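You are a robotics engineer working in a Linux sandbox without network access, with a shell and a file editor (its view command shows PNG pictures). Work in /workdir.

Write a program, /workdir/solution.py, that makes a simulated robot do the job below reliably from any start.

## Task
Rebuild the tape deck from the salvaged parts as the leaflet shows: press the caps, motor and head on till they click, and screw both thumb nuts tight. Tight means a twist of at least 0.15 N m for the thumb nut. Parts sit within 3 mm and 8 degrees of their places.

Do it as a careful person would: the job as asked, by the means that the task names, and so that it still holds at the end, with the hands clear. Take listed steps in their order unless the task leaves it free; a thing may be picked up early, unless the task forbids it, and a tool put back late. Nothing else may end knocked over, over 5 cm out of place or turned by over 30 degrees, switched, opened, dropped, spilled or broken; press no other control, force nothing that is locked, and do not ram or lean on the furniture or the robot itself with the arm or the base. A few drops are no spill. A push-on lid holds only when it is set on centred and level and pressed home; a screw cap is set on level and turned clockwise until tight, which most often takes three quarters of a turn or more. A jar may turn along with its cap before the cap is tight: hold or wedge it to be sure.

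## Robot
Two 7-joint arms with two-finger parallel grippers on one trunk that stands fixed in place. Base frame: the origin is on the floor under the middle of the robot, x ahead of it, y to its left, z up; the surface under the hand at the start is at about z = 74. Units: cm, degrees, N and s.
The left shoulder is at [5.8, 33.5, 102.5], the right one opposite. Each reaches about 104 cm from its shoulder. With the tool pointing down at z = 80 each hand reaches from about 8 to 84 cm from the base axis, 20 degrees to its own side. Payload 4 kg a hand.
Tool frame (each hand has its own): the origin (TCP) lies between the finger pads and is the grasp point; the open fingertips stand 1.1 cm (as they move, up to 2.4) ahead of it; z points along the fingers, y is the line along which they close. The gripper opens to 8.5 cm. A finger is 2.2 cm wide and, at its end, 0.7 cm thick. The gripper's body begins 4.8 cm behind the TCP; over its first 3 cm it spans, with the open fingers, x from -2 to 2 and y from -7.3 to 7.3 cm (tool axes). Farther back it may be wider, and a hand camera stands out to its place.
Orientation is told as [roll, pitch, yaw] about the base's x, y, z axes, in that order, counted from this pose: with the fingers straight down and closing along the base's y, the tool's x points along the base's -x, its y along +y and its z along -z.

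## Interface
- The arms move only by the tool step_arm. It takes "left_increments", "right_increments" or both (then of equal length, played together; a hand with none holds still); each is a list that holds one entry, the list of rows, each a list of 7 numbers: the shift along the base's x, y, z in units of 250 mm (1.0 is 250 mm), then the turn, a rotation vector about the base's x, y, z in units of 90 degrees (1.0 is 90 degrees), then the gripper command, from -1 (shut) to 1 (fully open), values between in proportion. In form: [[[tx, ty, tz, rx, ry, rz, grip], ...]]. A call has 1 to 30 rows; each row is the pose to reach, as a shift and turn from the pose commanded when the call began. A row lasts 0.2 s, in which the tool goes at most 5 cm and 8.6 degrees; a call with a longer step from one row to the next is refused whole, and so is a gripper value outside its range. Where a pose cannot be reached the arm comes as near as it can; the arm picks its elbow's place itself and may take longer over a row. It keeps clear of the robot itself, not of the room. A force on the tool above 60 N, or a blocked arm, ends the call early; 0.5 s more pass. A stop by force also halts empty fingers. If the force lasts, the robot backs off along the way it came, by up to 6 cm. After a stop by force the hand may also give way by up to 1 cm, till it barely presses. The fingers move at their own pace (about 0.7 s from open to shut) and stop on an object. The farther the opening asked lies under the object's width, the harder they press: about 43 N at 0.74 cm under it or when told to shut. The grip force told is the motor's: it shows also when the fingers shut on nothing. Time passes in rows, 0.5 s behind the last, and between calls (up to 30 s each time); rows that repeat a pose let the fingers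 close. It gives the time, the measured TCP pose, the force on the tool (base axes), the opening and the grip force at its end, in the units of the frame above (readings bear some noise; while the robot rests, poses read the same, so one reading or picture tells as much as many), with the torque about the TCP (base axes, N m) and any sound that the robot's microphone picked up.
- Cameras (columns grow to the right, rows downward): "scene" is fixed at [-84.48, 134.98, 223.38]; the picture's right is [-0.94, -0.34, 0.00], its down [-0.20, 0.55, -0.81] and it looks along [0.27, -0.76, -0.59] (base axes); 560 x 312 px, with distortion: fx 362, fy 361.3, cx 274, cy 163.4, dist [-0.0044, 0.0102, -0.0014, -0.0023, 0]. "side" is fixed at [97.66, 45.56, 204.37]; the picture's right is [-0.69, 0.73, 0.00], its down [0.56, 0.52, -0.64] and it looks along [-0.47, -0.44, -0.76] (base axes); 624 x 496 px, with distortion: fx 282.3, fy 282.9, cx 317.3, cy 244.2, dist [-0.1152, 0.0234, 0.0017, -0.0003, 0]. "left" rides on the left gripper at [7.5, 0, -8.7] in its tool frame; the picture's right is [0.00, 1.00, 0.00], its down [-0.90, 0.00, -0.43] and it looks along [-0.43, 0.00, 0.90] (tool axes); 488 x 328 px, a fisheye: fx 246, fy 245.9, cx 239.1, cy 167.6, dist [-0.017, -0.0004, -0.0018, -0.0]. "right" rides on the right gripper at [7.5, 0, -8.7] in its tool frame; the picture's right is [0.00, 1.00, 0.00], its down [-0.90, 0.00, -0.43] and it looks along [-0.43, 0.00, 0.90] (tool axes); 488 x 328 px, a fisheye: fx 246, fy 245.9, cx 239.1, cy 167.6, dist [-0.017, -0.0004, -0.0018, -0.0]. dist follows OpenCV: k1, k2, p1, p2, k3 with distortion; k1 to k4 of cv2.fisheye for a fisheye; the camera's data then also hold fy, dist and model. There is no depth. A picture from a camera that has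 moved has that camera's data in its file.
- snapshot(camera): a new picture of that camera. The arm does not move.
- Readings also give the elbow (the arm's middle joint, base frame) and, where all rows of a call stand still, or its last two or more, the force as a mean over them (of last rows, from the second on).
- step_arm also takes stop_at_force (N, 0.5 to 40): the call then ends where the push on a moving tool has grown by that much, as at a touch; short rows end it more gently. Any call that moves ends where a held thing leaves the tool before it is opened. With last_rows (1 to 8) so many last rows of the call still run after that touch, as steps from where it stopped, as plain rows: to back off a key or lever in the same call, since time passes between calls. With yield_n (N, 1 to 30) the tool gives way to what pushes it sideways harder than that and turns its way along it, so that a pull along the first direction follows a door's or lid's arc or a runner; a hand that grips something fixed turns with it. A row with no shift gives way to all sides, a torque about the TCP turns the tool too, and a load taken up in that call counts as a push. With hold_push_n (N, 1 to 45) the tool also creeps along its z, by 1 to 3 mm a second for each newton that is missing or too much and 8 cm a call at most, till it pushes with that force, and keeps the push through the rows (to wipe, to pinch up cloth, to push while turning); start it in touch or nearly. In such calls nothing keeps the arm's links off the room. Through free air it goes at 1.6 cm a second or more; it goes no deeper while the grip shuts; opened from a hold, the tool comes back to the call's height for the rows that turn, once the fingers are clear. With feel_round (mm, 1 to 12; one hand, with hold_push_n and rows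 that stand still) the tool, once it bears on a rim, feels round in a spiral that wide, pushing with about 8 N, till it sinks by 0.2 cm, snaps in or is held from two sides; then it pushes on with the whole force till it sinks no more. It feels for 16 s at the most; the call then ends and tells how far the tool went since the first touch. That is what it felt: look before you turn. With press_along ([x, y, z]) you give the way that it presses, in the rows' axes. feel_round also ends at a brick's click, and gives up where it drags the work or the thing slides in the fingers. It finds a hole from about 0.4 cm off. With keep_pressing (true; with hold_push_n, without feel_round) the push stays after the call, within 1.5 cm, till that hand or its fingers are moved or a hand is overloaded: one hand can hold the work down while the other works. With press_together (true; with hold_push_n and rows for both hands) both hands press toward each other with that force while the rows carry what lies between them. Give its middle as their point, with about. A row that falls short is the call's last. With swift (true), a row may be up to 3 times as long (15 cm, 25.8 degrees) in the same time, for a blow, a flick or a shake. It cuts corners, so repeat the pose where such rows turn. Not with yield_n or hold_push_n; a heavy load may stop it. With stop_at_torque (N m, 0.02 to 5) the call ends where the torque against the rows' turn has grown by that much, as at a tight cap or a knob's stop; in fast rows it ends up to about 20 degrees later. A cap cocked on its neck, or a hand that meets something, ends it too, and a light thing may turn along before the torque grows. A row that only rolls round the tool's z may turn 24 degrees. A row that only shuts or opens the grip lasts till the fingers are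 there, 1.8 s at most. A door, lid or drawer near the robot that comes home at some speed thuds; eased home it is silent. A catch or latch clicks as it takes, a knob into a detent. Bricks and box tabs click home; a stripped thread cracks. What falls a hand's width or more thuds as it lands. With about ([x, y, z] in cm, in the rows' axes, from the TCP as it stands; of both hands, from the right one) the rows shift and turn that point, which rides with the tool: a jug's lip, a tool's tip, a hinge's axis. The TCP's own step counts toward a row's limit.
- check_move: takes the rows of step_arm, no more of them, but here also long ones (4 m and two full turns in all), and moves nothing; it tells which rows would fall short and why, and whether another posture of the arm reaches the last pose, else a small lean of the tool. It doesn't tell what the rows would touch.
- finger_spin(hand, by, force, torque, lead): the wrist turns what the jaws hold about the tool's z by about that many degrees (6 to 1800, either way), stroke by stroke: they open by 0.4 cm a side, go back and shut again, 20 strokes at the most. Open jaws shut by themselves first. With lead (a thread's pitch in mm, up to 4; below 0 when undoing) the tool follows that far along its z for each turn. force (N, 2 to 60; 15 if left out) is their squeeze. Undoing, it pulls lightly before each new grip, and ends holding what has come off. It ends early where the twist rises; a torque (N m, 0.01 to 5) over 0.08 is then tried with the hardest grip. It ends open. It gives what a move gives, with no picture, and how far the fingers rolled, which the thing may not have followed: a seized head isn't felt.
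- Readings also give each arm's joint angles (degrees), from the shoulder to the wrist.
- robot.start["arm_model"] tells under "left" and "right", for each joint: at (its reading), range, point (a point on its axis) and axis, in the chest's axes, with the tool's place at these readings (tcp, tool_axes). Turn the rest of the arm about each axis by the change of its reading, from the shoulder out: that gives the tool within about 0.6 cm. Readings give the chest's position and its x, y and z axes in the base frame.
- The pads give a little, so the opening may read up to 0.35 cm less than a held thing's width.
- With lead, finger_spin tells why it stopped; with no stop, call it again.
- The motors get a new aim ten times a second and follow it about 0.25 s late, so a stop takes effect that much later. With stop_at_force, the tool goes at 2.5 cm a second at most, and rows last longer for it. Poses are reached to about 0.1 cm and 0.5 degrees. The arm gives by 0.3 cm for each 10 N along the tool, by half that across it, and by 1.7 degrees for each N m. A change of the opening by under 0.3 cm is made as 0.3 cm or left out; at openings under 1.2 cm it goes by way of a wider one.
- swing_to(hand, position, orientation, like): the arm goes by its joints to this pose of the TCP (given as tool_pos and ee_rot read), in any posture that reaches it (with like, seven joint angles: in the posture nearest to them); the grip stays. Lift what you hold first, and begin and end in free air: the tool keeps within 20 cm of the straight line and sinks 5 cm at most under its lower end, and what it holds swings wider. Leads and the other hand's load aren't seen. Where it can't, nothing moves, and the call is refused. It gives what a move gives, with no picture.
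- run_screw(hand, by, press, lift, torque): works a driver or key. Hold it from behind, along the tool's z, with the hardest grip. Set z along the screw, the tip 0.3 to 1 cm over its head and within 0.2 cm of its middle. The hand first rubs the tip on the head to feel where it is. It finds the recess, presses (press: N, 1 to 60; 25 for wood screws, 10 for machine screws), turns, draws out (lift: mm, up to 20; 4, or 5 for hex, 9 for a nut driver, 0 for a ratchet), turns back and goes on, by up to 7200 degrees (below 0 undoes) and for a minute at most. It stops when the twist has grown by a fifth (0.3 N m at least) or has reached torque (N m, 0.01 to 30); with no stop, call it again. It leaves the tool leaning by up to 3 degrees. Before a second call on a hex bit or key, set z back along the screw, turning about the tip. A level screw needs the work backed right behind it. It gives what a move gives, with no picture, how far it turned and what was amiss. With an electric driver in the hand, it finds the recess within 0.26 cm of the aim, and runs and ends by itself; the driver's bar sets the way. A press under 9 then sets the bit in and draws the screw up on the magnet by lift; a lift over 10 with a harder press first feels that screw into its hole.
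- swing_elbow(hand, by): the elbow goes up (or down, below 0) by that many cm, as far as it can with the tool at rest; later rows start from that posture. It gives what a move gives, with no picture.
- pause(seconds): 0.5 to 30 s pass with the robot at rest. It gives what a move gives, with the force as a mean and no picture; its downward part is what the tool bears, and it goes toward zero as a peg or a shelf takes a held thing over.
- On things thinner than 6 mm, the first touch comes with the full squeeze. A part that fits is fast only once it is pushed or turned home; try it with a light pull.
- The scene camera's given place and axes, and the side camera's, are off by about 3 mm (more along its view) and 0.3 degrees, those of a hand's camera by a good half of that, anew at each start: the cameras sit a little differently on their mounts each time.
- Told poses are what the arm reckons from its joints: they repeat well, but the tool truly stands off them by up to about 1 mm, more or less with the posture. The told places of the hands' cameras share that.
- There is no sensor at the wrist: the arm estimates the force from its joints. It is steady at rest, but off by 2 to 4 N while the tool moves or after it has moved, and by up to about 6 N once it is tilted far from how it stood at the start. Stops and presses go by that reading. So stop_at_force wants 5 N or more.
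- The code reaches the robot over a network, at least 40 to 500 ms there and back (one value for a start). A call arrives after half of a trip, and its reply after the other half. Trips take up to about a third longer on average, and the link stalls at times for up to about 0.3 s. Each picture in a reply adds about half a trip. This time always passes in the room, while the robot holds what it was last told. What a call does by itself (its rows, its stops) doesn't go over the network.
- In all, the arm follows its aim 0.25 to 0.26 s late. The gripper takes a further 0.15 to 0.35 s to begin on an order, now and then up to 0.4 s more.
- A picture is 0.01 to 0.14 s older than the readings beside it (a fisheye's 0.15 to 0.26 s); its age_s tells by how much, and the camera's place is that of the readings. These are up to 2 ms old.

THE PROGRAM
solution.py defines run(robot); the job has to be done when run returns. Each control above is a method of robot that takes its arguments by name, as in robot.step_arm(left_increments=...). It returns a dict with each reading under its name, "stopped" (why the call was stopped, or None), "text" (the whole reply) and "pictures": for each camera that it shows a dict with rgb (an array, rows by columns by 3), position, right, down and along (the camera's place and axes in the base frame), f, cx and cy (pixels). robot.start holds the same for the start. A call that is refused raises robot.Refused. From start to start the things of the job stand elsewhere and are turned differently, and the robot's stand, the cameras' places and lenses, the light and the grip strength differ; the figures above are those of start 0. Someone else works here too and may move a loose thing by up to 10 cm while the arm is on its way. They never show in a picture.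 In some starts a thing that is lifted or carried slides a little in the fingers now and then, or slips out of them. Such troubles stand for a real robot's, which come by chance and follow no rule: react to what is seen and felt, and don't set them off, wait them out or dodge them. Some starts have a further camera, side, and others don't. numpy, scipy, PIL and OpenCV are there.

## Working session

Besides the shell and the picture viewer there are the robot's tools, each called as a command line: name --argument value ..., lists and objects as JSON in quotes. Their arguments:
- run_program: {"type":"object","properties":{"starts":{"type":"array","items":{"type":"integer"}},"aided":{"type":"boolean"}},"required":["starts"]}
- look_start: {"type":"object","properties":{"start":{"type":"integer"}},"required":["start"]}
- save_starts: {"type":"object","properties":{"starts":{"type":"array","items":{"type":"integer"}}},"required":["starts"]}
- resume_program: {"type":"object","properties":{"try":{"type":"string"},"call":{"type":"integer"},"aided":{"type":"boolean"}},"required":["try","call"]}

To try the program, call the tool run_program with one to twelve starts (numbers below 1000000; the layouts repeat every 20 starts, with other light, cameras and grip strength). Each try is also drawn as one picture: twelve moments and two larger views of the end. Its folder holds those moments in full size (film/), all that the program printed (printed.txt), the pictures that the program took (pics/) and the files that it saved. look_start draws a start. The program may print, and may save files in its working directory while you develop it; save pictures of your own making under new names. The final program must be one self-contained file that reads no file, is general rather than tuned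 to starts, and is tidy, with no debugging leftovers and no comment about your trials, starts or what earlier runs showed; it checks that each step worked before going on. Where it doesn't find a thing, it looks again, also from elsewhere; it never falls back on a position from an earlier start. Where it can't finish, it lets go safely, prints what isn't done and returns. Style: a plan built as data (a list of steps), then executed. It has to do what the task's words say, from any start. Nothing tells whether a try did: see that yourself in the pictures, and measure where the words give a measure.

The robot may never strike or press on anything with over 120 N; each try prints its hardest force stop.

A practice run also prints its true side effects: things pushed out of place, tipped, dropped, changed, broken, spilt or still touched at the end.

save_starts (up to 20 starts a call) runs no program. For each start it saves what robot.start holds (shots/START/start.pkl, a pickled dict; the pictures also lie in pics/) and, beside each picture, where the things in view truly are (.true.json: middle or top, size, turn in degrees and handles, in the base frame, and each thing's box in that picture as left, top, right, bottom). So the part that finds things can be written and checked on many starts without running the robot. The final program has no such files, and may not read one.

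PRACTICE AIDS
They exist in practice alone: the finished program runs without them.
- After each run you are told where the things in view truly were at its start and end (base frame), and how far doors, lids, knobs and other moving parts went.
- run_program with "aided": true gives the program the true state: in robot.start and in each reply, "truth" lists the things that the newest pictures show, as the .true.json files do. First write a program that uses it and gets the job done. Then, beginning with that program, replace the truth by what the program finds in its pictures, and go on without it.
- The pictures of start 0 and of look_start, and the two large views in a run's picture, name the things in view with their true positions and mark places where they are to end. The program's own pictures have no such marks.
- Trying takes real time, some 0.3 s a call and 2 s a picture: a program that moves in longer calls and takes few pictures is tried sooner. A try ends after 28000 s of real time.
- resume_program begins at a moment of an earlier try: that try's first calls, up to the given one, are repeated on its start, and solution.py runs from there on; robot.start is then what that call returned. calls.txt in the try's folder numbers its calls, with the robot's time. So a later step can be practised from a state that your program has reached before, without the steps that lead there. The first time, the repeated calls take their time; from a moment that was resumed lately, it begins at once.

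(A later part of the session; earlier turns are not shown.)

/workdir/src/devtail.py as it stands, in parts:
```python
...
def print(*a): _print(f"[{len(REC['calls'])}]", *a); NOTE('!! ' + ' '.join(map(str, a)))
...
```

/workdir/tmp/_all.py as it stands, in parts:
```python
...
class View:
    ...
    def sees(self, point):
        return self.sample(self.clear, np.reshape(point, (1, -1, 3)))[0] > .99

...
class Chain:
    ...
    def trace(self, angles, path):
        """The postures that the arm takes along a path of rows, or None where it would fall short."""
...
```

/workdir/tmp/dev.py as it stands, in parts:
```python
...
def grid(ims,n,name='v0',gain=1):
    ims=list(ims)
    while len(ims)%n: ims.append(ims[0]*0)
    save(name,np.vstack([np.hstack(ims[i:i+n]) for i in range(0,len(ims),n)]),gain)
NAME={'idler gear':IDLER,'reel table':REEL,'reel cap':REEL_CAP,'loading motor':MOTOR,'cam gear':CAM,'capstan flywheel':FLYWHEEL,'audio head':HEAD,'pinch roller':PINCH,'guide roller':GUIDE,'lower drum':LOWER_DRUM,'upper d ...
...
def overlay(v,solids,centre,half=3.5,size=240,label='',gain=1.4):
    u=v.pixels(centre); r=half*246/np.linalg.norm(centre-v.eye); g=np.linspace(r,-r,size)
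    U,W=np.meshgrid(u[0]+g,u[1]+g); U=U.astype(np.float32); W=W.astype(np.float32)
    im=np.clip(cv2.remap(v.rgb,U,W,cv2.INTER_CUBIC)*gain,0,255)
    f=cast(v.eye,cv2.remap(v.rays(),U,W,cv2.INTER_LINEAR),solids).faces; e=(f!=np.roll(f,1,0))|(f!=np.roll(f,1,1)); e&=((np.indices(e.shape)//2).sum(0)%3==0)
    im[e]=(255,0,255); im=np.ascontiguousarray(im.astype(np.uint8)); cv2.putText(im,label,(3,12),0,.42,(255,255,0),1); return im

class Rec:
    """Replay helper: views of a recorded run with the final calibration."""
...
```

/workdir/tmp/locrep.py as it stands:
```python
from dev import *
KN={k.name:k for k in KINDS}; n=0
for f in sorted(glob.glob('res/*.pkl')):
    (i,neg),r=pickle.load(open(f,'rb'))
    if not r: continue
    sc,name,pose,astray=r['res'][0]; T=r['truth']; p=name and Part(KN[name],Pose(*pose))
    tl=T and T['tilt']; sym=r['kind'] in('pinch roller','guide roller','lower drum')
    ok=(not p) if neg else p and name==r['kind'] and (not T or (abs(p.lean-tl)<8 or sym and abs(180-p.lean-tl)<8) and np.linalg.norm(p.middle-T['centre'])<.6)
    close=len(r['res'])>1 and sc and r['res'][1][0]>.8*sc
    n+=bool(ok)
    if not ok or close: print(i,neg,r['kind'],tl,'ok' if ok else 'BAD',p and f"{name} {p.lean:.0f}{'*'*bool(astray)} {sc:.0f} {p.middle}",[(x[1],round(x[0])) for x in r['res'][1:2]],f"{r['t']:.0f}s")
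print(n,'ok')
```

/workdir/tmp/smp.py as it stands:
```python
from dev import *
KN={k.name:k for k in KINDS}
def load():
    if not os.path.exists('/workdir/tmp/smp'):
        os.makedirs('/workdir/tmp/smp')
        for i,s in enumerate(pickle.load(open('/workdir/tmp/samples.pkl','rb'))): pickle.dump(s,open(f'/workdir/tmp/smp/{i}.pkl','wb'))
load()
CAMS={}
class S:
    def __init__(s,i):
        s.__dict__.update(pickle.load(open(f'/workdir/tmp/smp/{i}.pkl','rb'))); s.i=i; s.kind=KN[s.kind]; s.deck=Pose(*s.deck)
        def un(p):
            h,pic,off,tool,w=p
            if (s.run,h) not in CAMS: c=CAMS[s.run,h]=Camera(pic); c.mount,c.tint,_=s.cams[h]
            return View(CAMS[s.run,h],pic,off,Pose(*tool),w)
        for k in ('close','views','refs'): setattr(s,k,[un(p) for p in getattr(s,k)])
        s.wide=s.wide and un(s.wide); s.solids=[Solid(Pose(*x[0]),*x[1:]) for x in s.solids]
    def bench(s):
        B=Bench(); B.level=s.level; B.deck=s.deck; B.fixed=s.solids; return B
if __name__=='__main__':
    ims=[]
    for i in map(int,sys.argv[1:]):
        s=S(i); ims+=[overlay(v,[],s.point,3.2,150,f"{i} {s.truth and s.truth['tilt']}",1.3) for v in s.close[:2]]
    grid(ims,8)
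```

run_program --starts '[61,62,64,67,69,70,73,75]' --aided true

```text
start 61: the program ran to its end; ended at 3048 s after 1326 calls; force stops 0; side effects: none; picture: runs/023_start61/film.png
truly, at the start (base frame, cm): reel table middle [35.0, 34.8, 75.1], turned 100.0 degrees; idler gear middle [60.9, 16.7, 75.0], turned -94.0 degrees; guide roller middle [31.5, 10.5, 75.2], turned 155.0 degrees; reel table middle [45.0, 31.1, 75.1], turned 108.0 degrees; idler gear middle [65.0, 33.8, 75.0], turned 101.0 degrees; guide roller middle [31.5, -41.0, 75.2], turned 61.0 degrees; cam gear middle [42.4, 41.0, 75.0], turned -18.0 degrees; capstan flywheel middle [43.2, -34.1, 75.1], turned 5.0 degrees; pinch roller middle [55.8, -15.3, 75.0], turned -15.0 degrees; lower drum middle [44.2, -17.3, 74.9], turned -154.0 degrees; upper drum middle [59.1, -22.6, 74.8], turned -40.0 degrees; cross brace middle [57.5, 34.0, 75.8], turned -90.0 degrees; loading motor middle [36.3, 49.5, 75.2], turned 49.0 degrees; audio head middle [32.8, -22.3, 74.8], turned -155.0 degrees; drum cap middle [61.9, -13.3, 74.7], turned -75.0 degrees; reel cap middle [27.5, 27.0, 74.6], turned 66.0 degrees
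truly, at the end (base frame, cm): reel table middle [43.0, -1.2, 77.7], turned 98.0 degrees; idler gear middle [43.0, 6.8, 77.6], turned -98.0 degrees; guide roller middle [48.8, 10.8, 77.8], turned 0.0 degrees; reel table middle [43.0, 11.2, 77.7], turned 108.0 degrees; idler gear middle [43.0, 3.2, 77.6], turned 100.0 degrees; guide roller middle [48.8, 0.2, 77.8], turned 61.0 degrees; cam gear middle [52.4, 14.5, 77.6], turned -28.0 degrees; capstan flywheel middle [52.6, -5.0, 77.7], turned -165.0 degrees; pinch roller middle [47.5, -4.7, 77.6], turned -78.0 degrees; lower drum middle [51.4, 5.6, 77.5], turned -160.0 degrees; upper drum middle [51.4, 5.5, 79.2], turned -51.0 degrees; cross brace middle [43.1, 5.0, 81.0], turned -90.0 degrees; loading motor middle [83.8, -10.9, 75.2], turned -156.0 degrees; audio head middle [53.2, 0.2, 77.9], turned 0.0 degrees; drum cap middle [51.4, 5.5, 80.8], turned -76.0 degrees; reel cap middle [43.0, 11.2, 79.5], turned 65.0 degrees
SKIP motor it was not found 520
The tape deck is rebuilt.
pics 222 cpu 243 real 2113

start 62: the program ran to its end; ended at 4668 s after 1907 calls; force stops 0; side effects: none; picture: runs/023_start62/film.png
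truly, at the start (base frame, cm): reel table middle [34.8, -3.9, 75.1], turned 174.0 degrees; idler gear middle [48.7, 12.9, 75.0], turned -82.0 degrees; guide roller middle [49.6, -28.6, 75.2], turned -122.0 degrees; reel table middle [41.0, 30.6, 75.1], turned -140.0 degrees; idler gear middle [43.4, 17.7, 75.0], turned -85.0 degrees; guide roller middle [54.9, -53.0, 75.2], turned -169.0 degrees; cam gear middle [56.2, 22.7, 75.0], turned -18.0 degrees; capstan flywheel middle [38.9, -30.3, 75.1], turned 152.0 degrees; pinch roller middle [63.0, -50.8, 75.0], turned -149.0 degrees; lower drum middle [50.9, -38.1, 74.9], turned 9.0 degrees; upper drum middle [64.5, -37.6, 74.8], turned -139.0 degrees; cross brace middle [62.5, 19.0, 75.8], turned -90.0 degrees; loading motor middle [81.3, 15.0, 75.2], turned 80.0 degrees; audio head middle [38.5, -54.5, 74.8], turned 170.0 degrees; drum cap middle [66.2, -15.8, 74.7], turned 150.0 degrees; reel cap middle [50.6, 7.1, 74.6], turned -47.0 degrees
truly, at the end (base frame, cm): reel table middle [48.0, -3.8, 77.7], turned -21.0 degrees; idler gear middle [48.0, -8.2, 77.6], turned -77.0 degrees; guide roller middle [53.8, -14.7, 77.8], turned 76.0 degrees; reel table middle [48.0, -16.2, 77.7], turned -156.0 degrees; idler gear middle [48.0, -11.8, 77.6], turned 128.0 degrees; guide roller middle [53.8, -4.1, 77.8], turned -168.0 degrees; cam gear middle [57.4, -0.5, 77.6], turned -21.0 degrees; capstan flywheel middle [57.7, -20.0, 77.7], turned 146.0 degrees; pinch roller middle [52.5, -19.8, 77.6], turned 141.0 degrees; lower drum middle [50.4, -15.3, 79.3], turned 15.0 degrees; upper drum middle [51.6, -7.6, 77.6], turned -74.0 degrees; cross brace middle [62.5, 19.0, 75.8], turned -90.0 degrees; loading motor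 middle [52.0, 0.5, 78.4], turned -96.0 degrees; audio head middle [58.2, -14.8, 78.0], turned 90.0 degrees; drum cap middle [66.2, -15.8, 74.7], turned 150.0 degrees; reel cap middle [48.0, -16.2, 79.5], turned -111.0 degrees
SKIP lower drum it was not found 1438
SKIP upper drum too many setbacks 1902
Stopped at the upper drum: too many setbacks
pics 345 cpu 705 real 3181

start 64: the program ran to its end; ended at 4852 s after 2097 calls; force stops 0; side effects: td reel on the floor; picture: runs/023_start64/film.png
truly, at the start (base frame, cm): reel table middle [48.9, 16.4, 75.1], turned -176.0 degrees; idler gear middle [65.5, 21.9, 75.0], turned -62.0 degrees; guide roller middle [48.9, 0.6, 75.2], turned -175.0 degrees; reel table middle [47.1, 27.4, 75.1], turned -51.0 degrees; idler gear middle [77.8, 1.1, 75.0], turned 119.0 degrees; guide roller middle [63.0, -25.3, 75.2], turned -116.0 degrees; cam gear middle [47.5, 41.1, 75.0], turned -43.0 degrees; capstan flywheel middle [55.2, -33.3, 75.1], turned -177.0 degrees; pinch roller middle [55.5, -18.3, 75.0], turned -1.0 degrees; lower drum middle [44.7, -17.7, 74.9], turned 6.0 degrees; upper drum middle [70.4, -41.8, 74.8], turned 178.0 degrees; cross brace middle [72.5, 29.0, 75.8], turned -90.0 degrees; loading motor middle [56.3, 25.8, 75.2], turned 141.0 degrees; audio head middle [51.8, -25.3, 74.8], turned -101.0 degrees; drum cap middle [69.9, -32.3, 74.7], turned -47.0 degrees; reel cap middle [40.7, 21.8, 74.6], turned -13.0 degrees
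truly, at the end (base frame, cm): reel table middle [-21.7, -98.0, 1.5], turned -34.0 degrees; idler gear middle [58.1, 1.8, 77.6], turned -84.0 degrees; guide roller middle [63.8, 5.8, 77.8], turned -157.0 degrees; reel table middle [58.0, 6.2, 77.7], turned -51.0 degrees; idler gear middle [58.1, -1.8, 77.6], turned 71.0 degrees; guide roller middle [63.8, -4.8, 77.8], turned -75.0 degrees; cam gear middle [67.3, 9.5, 77.6], turned -39.0 degrees; capstan flywheel middle [67.6, -10.0, 77.7], turned -165.0 degrees; pinch roller middle [62.5, -9.7, 77.6], turned -61.0 degrees; lower drum middle [66.4, 0.5, 77.5], turned 7.0 degrees; upper drum middle [66.5, 0.5, 79.2], turned 178.0 degrees; cross brace middle [58.1, -0.1, 81.0], turned -90.0 degrees; loading motor middle [62.0, 10.5, 78.4], turned -150.0 degrees; audio head middle [68.2, -4.8, 77.9], turned 90.0 degrees; drum cap middle [66.4, 0.5, 80.8], turned 9.0 degrees
SKIP reel table it was not found 715
The tape deck is rebuilt.
pics 395 cpu 593 real 3287

start 67: the program ran to its end; ended at 3841 s after 1619 calls; force stops 0; side effects: none; picture: runs/023_start67/film.png
truly, at the start (base frame, cm): reel table middle [28.1, 10.5, 75.1], turned 17.0 degrees; idler gear middle [72.7, 14.5, 75.0], turned -78.0 degrees; guide roller middle [49.3, -46.2, 75.2], turned 164.0 degrees; reel table middle [43.3, 17.5, 75.1], turned 158.0 degrees; idler gear middle [65.7, 27.7, 75.0], turned -33.0 degrees; guide roller middle [34.6, -8.1, 75.2], turned 46.0 degrees; cam gear middle [39.8, 27.5, 75.0], turned 162.0 degrees; capstan flywheel middle [31.6, -17.3, 75.1], turned 31.0 degrees; pinch roller middle [48.7, -40.1, 75.0], turned -162.0 degrees; lower drum middle [38.9, -31.8, 74.9], turned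 17.0 degrees; upper drum middle [36.4, -42.6, 74.8], turned -38.0 degrees; cross brace middle [57.5, 19.0, 75.8], turned -90.0 degrees; loading motor middle [28.5, -6.9, 75.2], turned 167.0 degrees; audio head middle [47.2, -29.9, 74.8], turned 136.0 degrees; drum cap middle [30.8, -33.1, 74.7], turned -20.0 degrees; reel cap middle [53.5, 14.3, 74.6], turned -21.0 degrees
truly, at the end (base frame, cm): reel table middle [43.0, -3.8, 77.7], turned 3.0 degrees; idler gear middle [43.0, -8.2, 77.6], turned -79.0 degrees; guide roller middle [48.9, -14.8, 77.8], turned -131.0 degrees; reel table middle [43.0, -16.2, 77.7], turned 163.0 degrees; idler gear middle [43.0, -11.8, 77.6], turned 36.0 degrees; guide roller middle [48.8, -4.1, 77.8], turned 53.0 degrees; cam gear middle [52.4, -0.5, 77.6], turned 162.0 degrees; capstan flywheel middle [52.7, -20.0, 77.7], turned 46.0 degrees; pinch roller middle [47.5, -19.7, 77.6], turned 141.0 degrees; lower drum middle [51.4, -9.4, 77.5], turned 16.0 degrees; upper drum middle [51.4, -9.5, 79.2], turned -41.0 degrees; cross brace middle [43.1, -10.0, 81.0], turned -90.0 degrees; loading motor middle [47.0, 0.5, 78.4], turned -17.0 degrees; audio head middle [53.2, -14.8, 77.9], turned -90.0 degrees; drum cap middle [51.4, -9.5, 80.8], turned -20.0 degrees; thumb nut middle [43.0, -21.8, 82.1], turned -108.0 degrees
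The tape deck is rebuilt.
pics 256 cpu 330 real 2544

start 69: the program ran to its end; ended at 2913 s after 1211 calls; force stops 0; side effects: none; picture: runs/023_start69/film.png
truly, at the start (base frame, cm): reel table middle [45.2, 37.9, 75.1], turned 65.0 degrees; idler gear middle [32.2, -7.9, 75.0], turned -32.0 degrees; guide roller middle [49.1, -21.9, 75.2], turned -119.0 degrees; reel table middle [33.3, 7.1, 75.1], turned -90.0 degrees; idler gear middle [44.0, 19.1, 75.0], turned 91.0 degrees; guide roller middle [58.6, -34.9, 75.2], turned 161.0 degrees; cam gear middle [37.5, 21.0, 75.0], turned -125.0 degrees; capstan flywheel middle [42.8, -38.8, 75.1], turned 101.0 degrees; pinch roller middle [58.6, -28.8, 75.0], turned 8.0 degrees; lower drum middle [38.1, -24.3, 74.9], turned -108.0 degrees; upper drum middle [66.5, -10.1, 74.8], turned -90.0 degrees; cross brace middle [62.5, 29.0, 75.8], turned -90.0 degrees; loading motor middle [36.1, -0.4, 75.2], turned -108.0 degrees; audio head middle [53.9, -18.9, 74.8], turned 120.0 degrees; drum cap middle [73.0, -33.7, 74.7], turned 136.0 degrees; reel cap middle [43.8, 24.2, 74.6], turned 41.0 degrees
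truly, at the end (base frame, cm): reel table middle [48.0, -6.2, 77.7], turned -5.0 degrees; idler gear middle [48.1, 1.8, 77.6], turned -32.0 degrees; guide roller middle [53.8, 5.8, 77.8], turned -121.0 degrees; reel table middle [48.0, 6.2, 77.7], turned -104.0 degrees; idler gear middle [48.1, -1.8, 77.6], turned -33.0 degrees; guide roller middle [53.8, -4.8, 77.8], turned 162.0 degrees; cam gear middle [57.4, 9.5, 77.6], turned 99.0 degrees; capstan flywheel middle [57.6, -10.0, 77.7], turned 71.0 degrees; pinch roller middle [52.5, -9.8, 77.6], turned -52.0 degrees; lower drum middle [56.5, 0.5, 80.8], turned -105.0 degrees; upper drum middle [66.5, -10.1, 74.8], turned -90.0 degrees; cross brace middle [62.5, 29.0, 75.8], turned -90.0 degrees; loading motor middle [54.6, 1.8, 78.4], turned -17.0 degrees; audio head middle [58.2, -4.8, 77.9], turned -180.0 degrees; drum cap middle [73.0, -33.7, 74.7], turned 136.0 degrees; reel cap middle [48.0, 6.2, 79.5], turned 45.0 degrees
SKIP motor no hand can take it 586
SKIP lower drum it was not found 1208
Stopped at the lower drum: it was not found
pics 207 cpu 356 real 2030

start 70: the program ran to its end; ended at 4549 s after 1816 calls; force stops 0; side effects: none; picture: runs/023_start70/film.png
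truly, at the start (base frame, cm): reel table middle [40.8, 7.2, 75.1], turned 121.0 degrees; idler gear middle [48.5, 2.0, 75.0], turned 122.0 degrees; guide roller middle [50.3, 16.4, 75.2], turned -29.0 degrees; reel table middle [45.8, 23.3, 75.1], turned 141.0 degrees; idler gear middle [84.5, 31.7, 75.0], turned 56.0 degrees; guide roller middle [47.1, -24.8, 75.2], turned 13.0 degrees; cam gear middle [44.4, 41.8, 75.0], turned 82.0 degrees; capstan flywheel middle [46.6, -11.2, 75.1], turned 66.0 degrees; pinch roller middle [57.0, -46.6, 75.0], turned 2.0 degrees; lower drum middle [73.8, -16.2, 74.9], turned -164.0 degrees; upper drum middle [66.5, -28.5, 74.8], turned -94.0 degrees; cross brace middle [72.5, 34.0, 75.8], turned -90.0 degrees; loading motor middle [60.6, 38.1, 75.2], turned -27.0 degrees; audio head middle [76.5, -30.8, 74.8], turned 31.0 degrees; drum cap middle [45.9, -3.3, 74.7], turned -13.0 degrees; reel cap middle [55.5, 41.0, 74.6], turned -43.0 degrees
truly, at the end (base frame, cm): reel table middle [58.0, -1.2, 77.7], turned 122.0 degrees; idler gear middle [58.0, 6.8, 77.6], turned 57.0 degrees; guide roller middle [63.9, 10.8, 77.8], turned 80.0 degrees; reel table middle [58.0, 11.2, 77.7], turned 141.0 degrees; idler gear middle [58.0, 3.2, 77.6], turned -66.0 degrees; guide roller middle [63.8, 0.2, 77.8], turned -71.0 degrees; cam gear middle [67.4, 14.5, 77.6], turned 82.0 degrees; capstan flywheel middle [67.6, -5.0, 77.7], turned -161.0 degrees; pinch roller middle [62.5, -4.8, 77.6], turned -47.0 degrees; lower drum middle [66.4, 5.5, 77.5], turned -116.0 degrees; upper drum middle [66.4, 5.5, 79.2], turned -68.0 degrees; cross brace middle [58.1, 5.0, 81.0], turned -90.0 degrees; loading motor middle [62.0, 15.5, 78.4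], turned 84.0 degrees; audio head middle [68.2, 0.2, 77.9], turned -90.0 degrees; drum cap middle [66.4, 5.5, 80.8], turned 75.0 degrees; thumb nut middle [58.0, -6.8, 82.1], turned -169.0 degrees
The tape deck is rebuilt.
pics 284 cpu 508 real 2994

start 73: the program ran to its end; ended at 3163 s after 1424 calls; force stops 0; side effects: td nut on the floor; picture: runs/023_start73/film.png
truly, at the start (base frame, cm): reel table middle [23.2, 27.0, 75.1], turned 113.0 degrees; idler gear middle [55.4, 11.0, 75.0], turned 63.0 degrees; guide roller middle [50.9, -8.1, 75.2], turned -52.0 degrees; reel table middle [35.3, 45.5, 75.1], turned -121.0 degrees; idler gear middle [64.1, 47.3, 75.0], turned -91.0 degrees; guide roller middle [27.3, -5.1, 75.2], turned 73.0 degrees; cam gear middle [26.4, 38.8, 75.0], turned -115.0 degrees; capstan flywheel middle [24.1, -25.3, 75.1], turned 108.0 degrees; pinch roller middle [46.7, -14.0, 75.0], turned 171.0 degrees; lower drum middle [26.5, 2.0, 74.9], turned 59.0 degrees; upper drum middle [41.9, -40.1, 74.8], turned 134.0 degrees; cross brace middle [52.5, 39.0, 75.8], turned -90.0 degrees; loading motor middle [44.5, 35.5, 75.2], turned 164.0 degrees; audio head middle [24.9, -12.5, 74.8], turned -179.0 degrees; drum cap middle [36.8, -15.5, 74.7], turned 170.0 degrees; reel cap middle [39.1, 29.9, 74.6], turned 78.0 degrees
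truly, at the end (base frame, cm): reel table middle [38.0, 16.2, 77.7], turned 120.0 degrees; idler gear middle [38.0, 11.8, 77.6], turned 130.0 degrees; guide roller middle [43.8, 5.2, 77.8], turned -129.0 degrees; reel table middle [38.0, 3.8, 77.7], turned -122.0 degrees; idler gear middle [38.0, 8.2, 77.6], turned 103.0 degrees; guide roller middle [43.8, 15.8, 77.8], turned 72.0 degrees; cam gear middle [47.4, 19.5, 77.6], turned -144.0 degrees; capstan flywheel middle [47.6, 0.0, 77.7], turned 54.0 degrees; pinch roller middle [42.5, 0.2, 77.6], turned -143.0 degrees; lower drum middle [46.4, 10.5, 77.5], turned -53.0 degrees; upper drum middle [46.4, 10.6, 79.2], turned 141.0 degrees; cross brace middle [38.1, 10.0, 81.0], turned -90.0 degrees; loading motor middle [42.0, 20.5, 78.4], turned -49.0 degrees; audio head middle [48.2, 5.2, 77.9], turned 1.0 degrees; drum cap middle [46.4, 10.5, 80.8], turned 64.0 degrees; reel cap middle [38.0, 16.2, 79.5], turned 78.0 degrees
SKIP thumb nut it was not found 1421
The tape deck is rebuilt.
pics 230 cpu 227 real 2011

start 75: the program ran to its end; ended at 2887 s after 1335 calls; force stops 0; side effects: td nut on the floor; picture: runs/023_start75/film.png
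truly, at the start (base frame, cm): reel table middle [43.6, 19.6, 75.1], turned -161.0 degrees; idler gear middle [78.5, 16.8, 75.0], turned 44.0 degrees; guide roller middle [63.4, -49.3, 75.2], turned 157.0 degrees; reel table middle [33.3, 18.5, 75.1], turned -87.0 degrees; idler gear middle [53.3, 17.5, 75.0], turned -108.0 degrees; guide roller middle [63.8, -26.2, 75.2], turned 166.0 degrees; cam gear middle [39.3, 32.3, 75.0], turned 99.0 degrees; capstan flywheel middle [44.4, -38.9, 75.1], turned -39.0 degrees; pinch roller middle [45.6, -24.2, 75.0], turned 45.0 degrees; lower drum middle [58.9, -37.1, 74.9], turned 135.0 degrees; upper drum middle [34.6, -56.0, 74.8], turned 78.0 degrees; cross brace middle [62.5, 24.0, 75.8], turned -90.0 degrees; loading motor middle [64.0, -0.7, 75.2], turned 33.0 degrees; audio head middle [36.2, -40.4, 74.8], turned -151.0 degrees; drum cap middle [35.7, -14.5, 74.7], turned -76.0 degrees; reel cap middle [39.0, -5.7, 74.6], turned 6.0 degrees
truly, at the end (base frame, cm): reel table middle [48.0, 1.2, 77.7], turned -157.0 degrees; idler gear middle [48.0, -6.8, 77.6], turned 74.0 degrees; guide roller middle [53.8, -9.8, 77.8], turned 173.0 degrees; reel table middle [48.0, -11.2, 77.7], turned -115.0 degrees; idler gear middle [48.0, -3.2, 77.6], turned -109.0 degrees; guide roller middle [53.8, 0.9, 77.8], turned 166.0 degrees; cam gear middle [57.4, 4.5, 77.6], turned 37.0 degrees; capstan flywheel middle [57.6, -15.0, 77.7], turned -17.0 degrees; pinch roller middle [52.5, -14.8, 77.6], turned 105.0 degrees; lower drum middle [56.4, -4.5, 77.5], turned 136.0 degrees; upper drum middle [56.4, -4.5, 79.2], turned 75.0 degrees; cross brace middle [48.1, -4.9, 81.0], turned -90.0 degrees; loading motor middle [60.1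, 20.2, 75.2], turned 19.0 degrees; audio head middle [58.2, -9.8, 77.9], turned 90.0 degrees; drum cap middle [56.4, -4.5, 80.8], turned -76.0 degrees; reel cap middle [48.0, -11.2, 79.5], turned -79.0 degrees
SKIP motor no hand can take it 535
SKIP thumb nut it was not found 1333
Stopped at the thumb nut: it was not found
pics 247 cpu 235 real 1947
```

```bash
cd /workdir && cp -r src src_bak_023
cd tmp; cat neg.log; python3 locrep.py; cat > flow.py <<'EOF'
import glob,sys,re
for f in sorted(glob.glob(f'/workdir/runs/{sys.argv[1]}_*/trace.txt')):
    out=[]; cur=None
    for l in open(f):
        n,l=l.strip().split(' ',1); l=l.strip()
        if l.startswith('!!'):
            if ': TEST' in l: cur=[f"{n} {l[3:].split(':')[0]}:"]; out.append(cur)
            elif cur is not None and not l.startswith(('!! The','!! pics')): cur.append('<'+l.split(': ',1)[-1][:26]+'>')
        elif cur is None: continue
        elif l.startswith('examine'):
            m=re.search(r"\['(.*?) \[.*lean (\d+\*?)",l); t=re.findall(r'\), (\d+)\)',l)
            cur.append(('D' if 'DECK' in l else 'e')+((m.group(2) if m.group(1) in cur[0] else m.group(1)[:5]) if m else '-')+('/'+'|'.join(sorted(set(t))) if t else ''))
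        elif l.startswith('SKIP'): cur.append('SKIP'); cur=None
        elif l.startswith('pressed'): cur.append('OK'); cur=None
    print(f.split('/')[-2][4:],' ; '.join(' '.join(c[:22]) for c in out))
EOF
python3 flow.py 023
```

```text
3 idler gear idler gear 90 BAD idler gear 0* 180 [58.29  9.71 77.6 ] [] 8s
22 audio head audio head 0 BAD audio head 80* 98 [ 51.18 -17.16  77.74] [] 13s
22 guide roller guide roller 0 BAD guide roller 141* 152 [ 51.32 -17.22  77.78] [] 18s
22 thumb nut thumb nut 0 BAD thumb nut 180* 75 [ 53.28 -30.82  77.33] [] 4s
24 None cam gear 57 BAD None [] 152s
36 guide roller guide roller 130 BAD guide roller 90 72 [50.79 28.58 74.75] [] 4s
36 motor motor 130 BAD motor 90 120 [50.59 27.94 75.25] [] 9s
76 motor motor 180 BAD motor 0 48 [33.9   9.16 75.8 ] [] 6s
100 None motor 180 BAD motor 90 116 [52.72 38.8  75.26] [(None, 0)] 7s
114 None motor 179 BAD None [(None, 0)] 15s
103 ok
start61 89 idler gear: e0/0 e0/0 OK ; 223 reel table: e0/0 OK ; 366 motor: e-/179|180 D-/179|180 e-/180 SKIP ; 536 cam gear: e0/0 OK ; 594 flywheel: e150/150 e90 <the fingers did not close > e150/150 e- e0/0 OK ; 905 guide roller: e0/0 e90/90 e0/180 OK ; 1059 lower drum: e0/0 OK ; 1113 upper drum: e0/0 OK ; 1252 thumb nut: e90 e0/0 OK
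start62 298 reel table: e0 e170* e180 e180 e180/0|180 e-/0|130 e0/0 OK ; 531 reel cap: e0 D- e90/90 OK ; 780 motor: e- e90/90 e0/0 OK ; 885 cam gear: e0/0 OK ; 944 flywheel: e0/0 OK ; 1028 audio head: e90/90 e0/0 OK ; 1110 pinch roller: e0/180 OK ; 1161 guide roller: e0/0 e90/90 e90/0|90 OK ; 1311 lower drum: D-/53 SKIP ; 1451 upper drum: e0/0 OK
start64 89 idler gear: e0/0 e0/0 e0/0 OK ; 193 idler gear: D0*/0 e0/0 OK ; 295 reel table: e0/0 D- e- e- e- e- e- e- e- D- OK ; 744 reel cap: e0/0 e178*/180 e180/0|180 e90/0|90 e0/0 OK ; 896 reel cap: D90*/0|90 e90/0|90 e180/0|180 e90/0|90 e0/0 OK ; 1241 audio head: e90/90 e0/0 OK ; 1355 guide roller: e0/0 D0*/0 e0/0 OK ; 1477 guide roller: D90*/0|90 e90/90 e0/0 OK ; 1655 drum cap: e180/180 e90/86 e0/0 <it slipped out of the fing> D- e0/0 OK ; 1867 thumb nut: e0/0 e90/90 <it slipped out of the fing> e0/0 e180/180 e90/90 e90/90 e0/0 OK
start67 93 idler gear: e0/0 e120/120 e0/0 OK ; 221 reel table: e0/0 e0/0 OK ; 287 reel table: e0/0 OK ; 342 reel cap: e0/0|90 e90/0|90 e90/0|90 e90/0|90 e180/0|180 OK ; 615 reel cap: e1*/0 e0 OK ; 791 flywheel: e0/0 OK ; 941 guide roller: e0/0 e0/0 OK ; 1011 guide roller: e90/90 e90/90 e0/0 OK ; 1272 thumb nut: e0/0 e90 e90 e0 OK ; 1403 thumb nut: D- e- e90/90 e90/90 e0/0 OK
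start69 89 idler gear: e0/0 e0/0 OK ; 157 idler gear: e171*/180 e180/180 e120/119 e0/0 OK ; 296 reel table: e0/0 e0/0 OK ; 362 reel table: D29*/0|30 e0/0 OK ; 489 reel cap: e0 OK ; 563 motor: e0 SKIP ; 600 cam gear: e134*/132 e133/134 e0/0 OK ; 715 flywheel: e0/0 OK ; 804 audio head: e90/90 e0/0 OK ; 969 lower drum: e0/0 OK
start70 88 idler gear: e180/0 D0*/0 e0/0 OK ; 250 idler gear: e120/120 e120/120 e0/0 OK ; 458 reel cap: D3* e0 OK ; 587 motor: e90/90 e0/0 OK ; 708 flywheel: D150*/150 e150/150 e0/0 e0/0 OK ; 930 pinch roller: e90/90 e0/180 OK ; 1014 guide roller: e0/0 e90/90 <it slipped out of the fing> e0/0 e90/90 e0/0 OK ; 1157 guide roller: e90/90 e0/0 OK ; 1300 lower drum: e0/0 OK ; 1406 drum cap: e180/180 e90/86 e90/90 e0/0 OK ; 1604 thumb nut: e0/0 D0* e0/0 OK ; 1723 thumb nut: D1*/0 e0/0 OK
start73 90 idler gear: e0/0 e0/0 OK ; 154 idler gear: e120/120 e120/122 e0/0 OK ; 280 reel table: e0/0 e0/0 OK ; 406 reel cap: D90*/0 e90 e0 OK ; 651 flywheel: e0/0 OK ; 805 guide roller: e0/0 e90/90 e0/180 OK ; 906 guide roller: e90/90 e90/90 e0/0 OK ; 1021 lower drum: e0 e0/180 OK ; 1107 upper drum: e0/0 OK ; 1163 drum cap: e0/0 OK ; 1300 thumb nut: D- SKIP
start75 128 idler gear: e0/0 OK ; 234 reel cap: e0 e90/90 e180/180 e90/90 e180/180 e90/90 e90/90 e0/0 OK ; 549 cam gear: D-/0 OK ; 620 flywheel: e0/0 OK ; 785 guide roller: D-/0 e0*/0 e0/0 OK ; 925 upper drum: e0/0 OK ; 1042 thumb nut: e0 D- OK
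```

```bash
cd /workdir && f(){ awk -v a=$2 -v b=$3 '$1>=a && $1<=b' runs/023_start$1/trace.txt | grep -v "look_at\|in hand" | cut -c1-210; echo; }; f 75 500 536; f 69 560 587; f 61 364 420; f 62 1309 1360
cd tmp; cat > a1.py <<'EOF'
from dev import *
ims=[]
r=Rec('023_start75'); n=max(k for k in r.views if k<=535); ims.append(overlay(r.views[n],[],np.array([60.1,20.2,75.2]),7,260,'75 motor',1.2))
r=Rec('023_start69'); n=max(k for k in r.views if k<=586); ims.append(overlay(r.views[n],[],np.array([54.6,1.8,78.4]),7,260,'69 motor',1.2))
r=Rec('023_start62'); c=np.array([50.4,-15.3,79.3]); ns=[k for k in r.views if 1311<k<1360 and r.views[k].sees(c)[0]]; print(ns)
ims+=[overlay(r.views[n],[],c,6,260,f'62 drum {n}',1.2) for n in ns[1:4]]
for run,name in (('023_start61','guide roller'),('023_start62','pinch roller'),('023_start73','lower drum')):
    r=Rec(run)
    for tilt in (0,180):
        c=[(np.linalg.norm(v.eye-t['centre']),n,np.array(t['centre'])) for n,v in r.views.items() for t in v.truth or [] if t['name']==name and t['tilt']==tilt and t['centre'][2]<75.5 and v.sees(np.array(t['centre']))[0]]
        if c and len(ims)<10 and (tilt or name!='guide roller'): d,n,p=min(c,key=lambda x:x[0]); ims.append(overlay(r.views[n],[],p,NAME[name].radius+1,260,f'{name} {tilt}',1.4))
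grid(ims,5)
EOF
python3 a1.py
```

```text
503    pressed proud=0.02 snap
503 plan motor at [64.15 -1.24 75.25] lean 90: left stage pick (-160, 0) held [-1.77  0.    2.13] open 4.0 put (-160, 0) [49.58 22.5  77.36] cruise 84.4 3.1s
508 plan motor at [64.17 -0.62 75.25] lean 90: left stage pick (-146, 0) held [-2.12  0.    2.13] open 3.4 put (-146, 0) [49.88 22.69 77.36] cruise 84.4 4.2s
515    # step_arm stopped in row 6 (left hand): the held thing left the tool; the commanded pose is now the measured one []
515 !! motor: it slipped out of the fingers
531    examine motor at [60.1  20.14 75.25]: ['motor [60.17 20.14 75.25] lean 90'] truth {((60.1, 20.2, 75.2), 90)} 13s
531 plan motor at [60.17 20.14 75.25] lean 90: NONE 4.0s
535 plan motor at [60.2  20.16 75.25] lean 90: NONE 3.9s
535 SKIP motor no hand can take it
536 plan cam gear at [39.29 32.27 75.06] lean 0: left final pick (-120, 0) held [0.   0.   3.56] open 3.2 put (-120, 0) [57.48  4.52 80.17] cruise 84.5 0.3s

563 !! motor: TEST
581    examine motor at [73.21 13.12 75.2 ]: ['motor [72.54 10.54 75.8 ] lean 0'] truth set() 3s
581 plan motor at [72.54 10.54 75.8 ] lean 0: NONE 10.7s
586 plan motor at [72.51 10.19 75.8 ] lean 0: NONE 10.7s
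586 SKIP motor no hand can take it
587 plan cam gear at [37.3  21.1  75.05] lean 0: left final pick (-120, 0) held [0.   0.   3.56] open 3.2 put (-120, 0) [57.33  9.59 80.16] cruise 88.0 0.4s

366 !! motor: TEST
388    examine motor at [46.7  24.95 75.49]: [] truth {((36.8, 21.1, 73.4), 179), ((36.8, 21.1, 73.3), 179), ((45.8, 25.5, 73.6), 180), ((37.3, 21.2, 73.4), 179), ((41.4, 21.8, 73.4), 180), ((40.7, 21.7, 73.6),

1311 !! lower drum: TEST
1344    examine DECK lower drum at [ 50.43 -13.61  74.98]: [] truth {((50.4, -15.3, 79.3), 53)} 65s

[1315, 1318, 1321, 1324, 1327, 1330, 1336, 1340, 1344, 1348, 1354, 1357]
```

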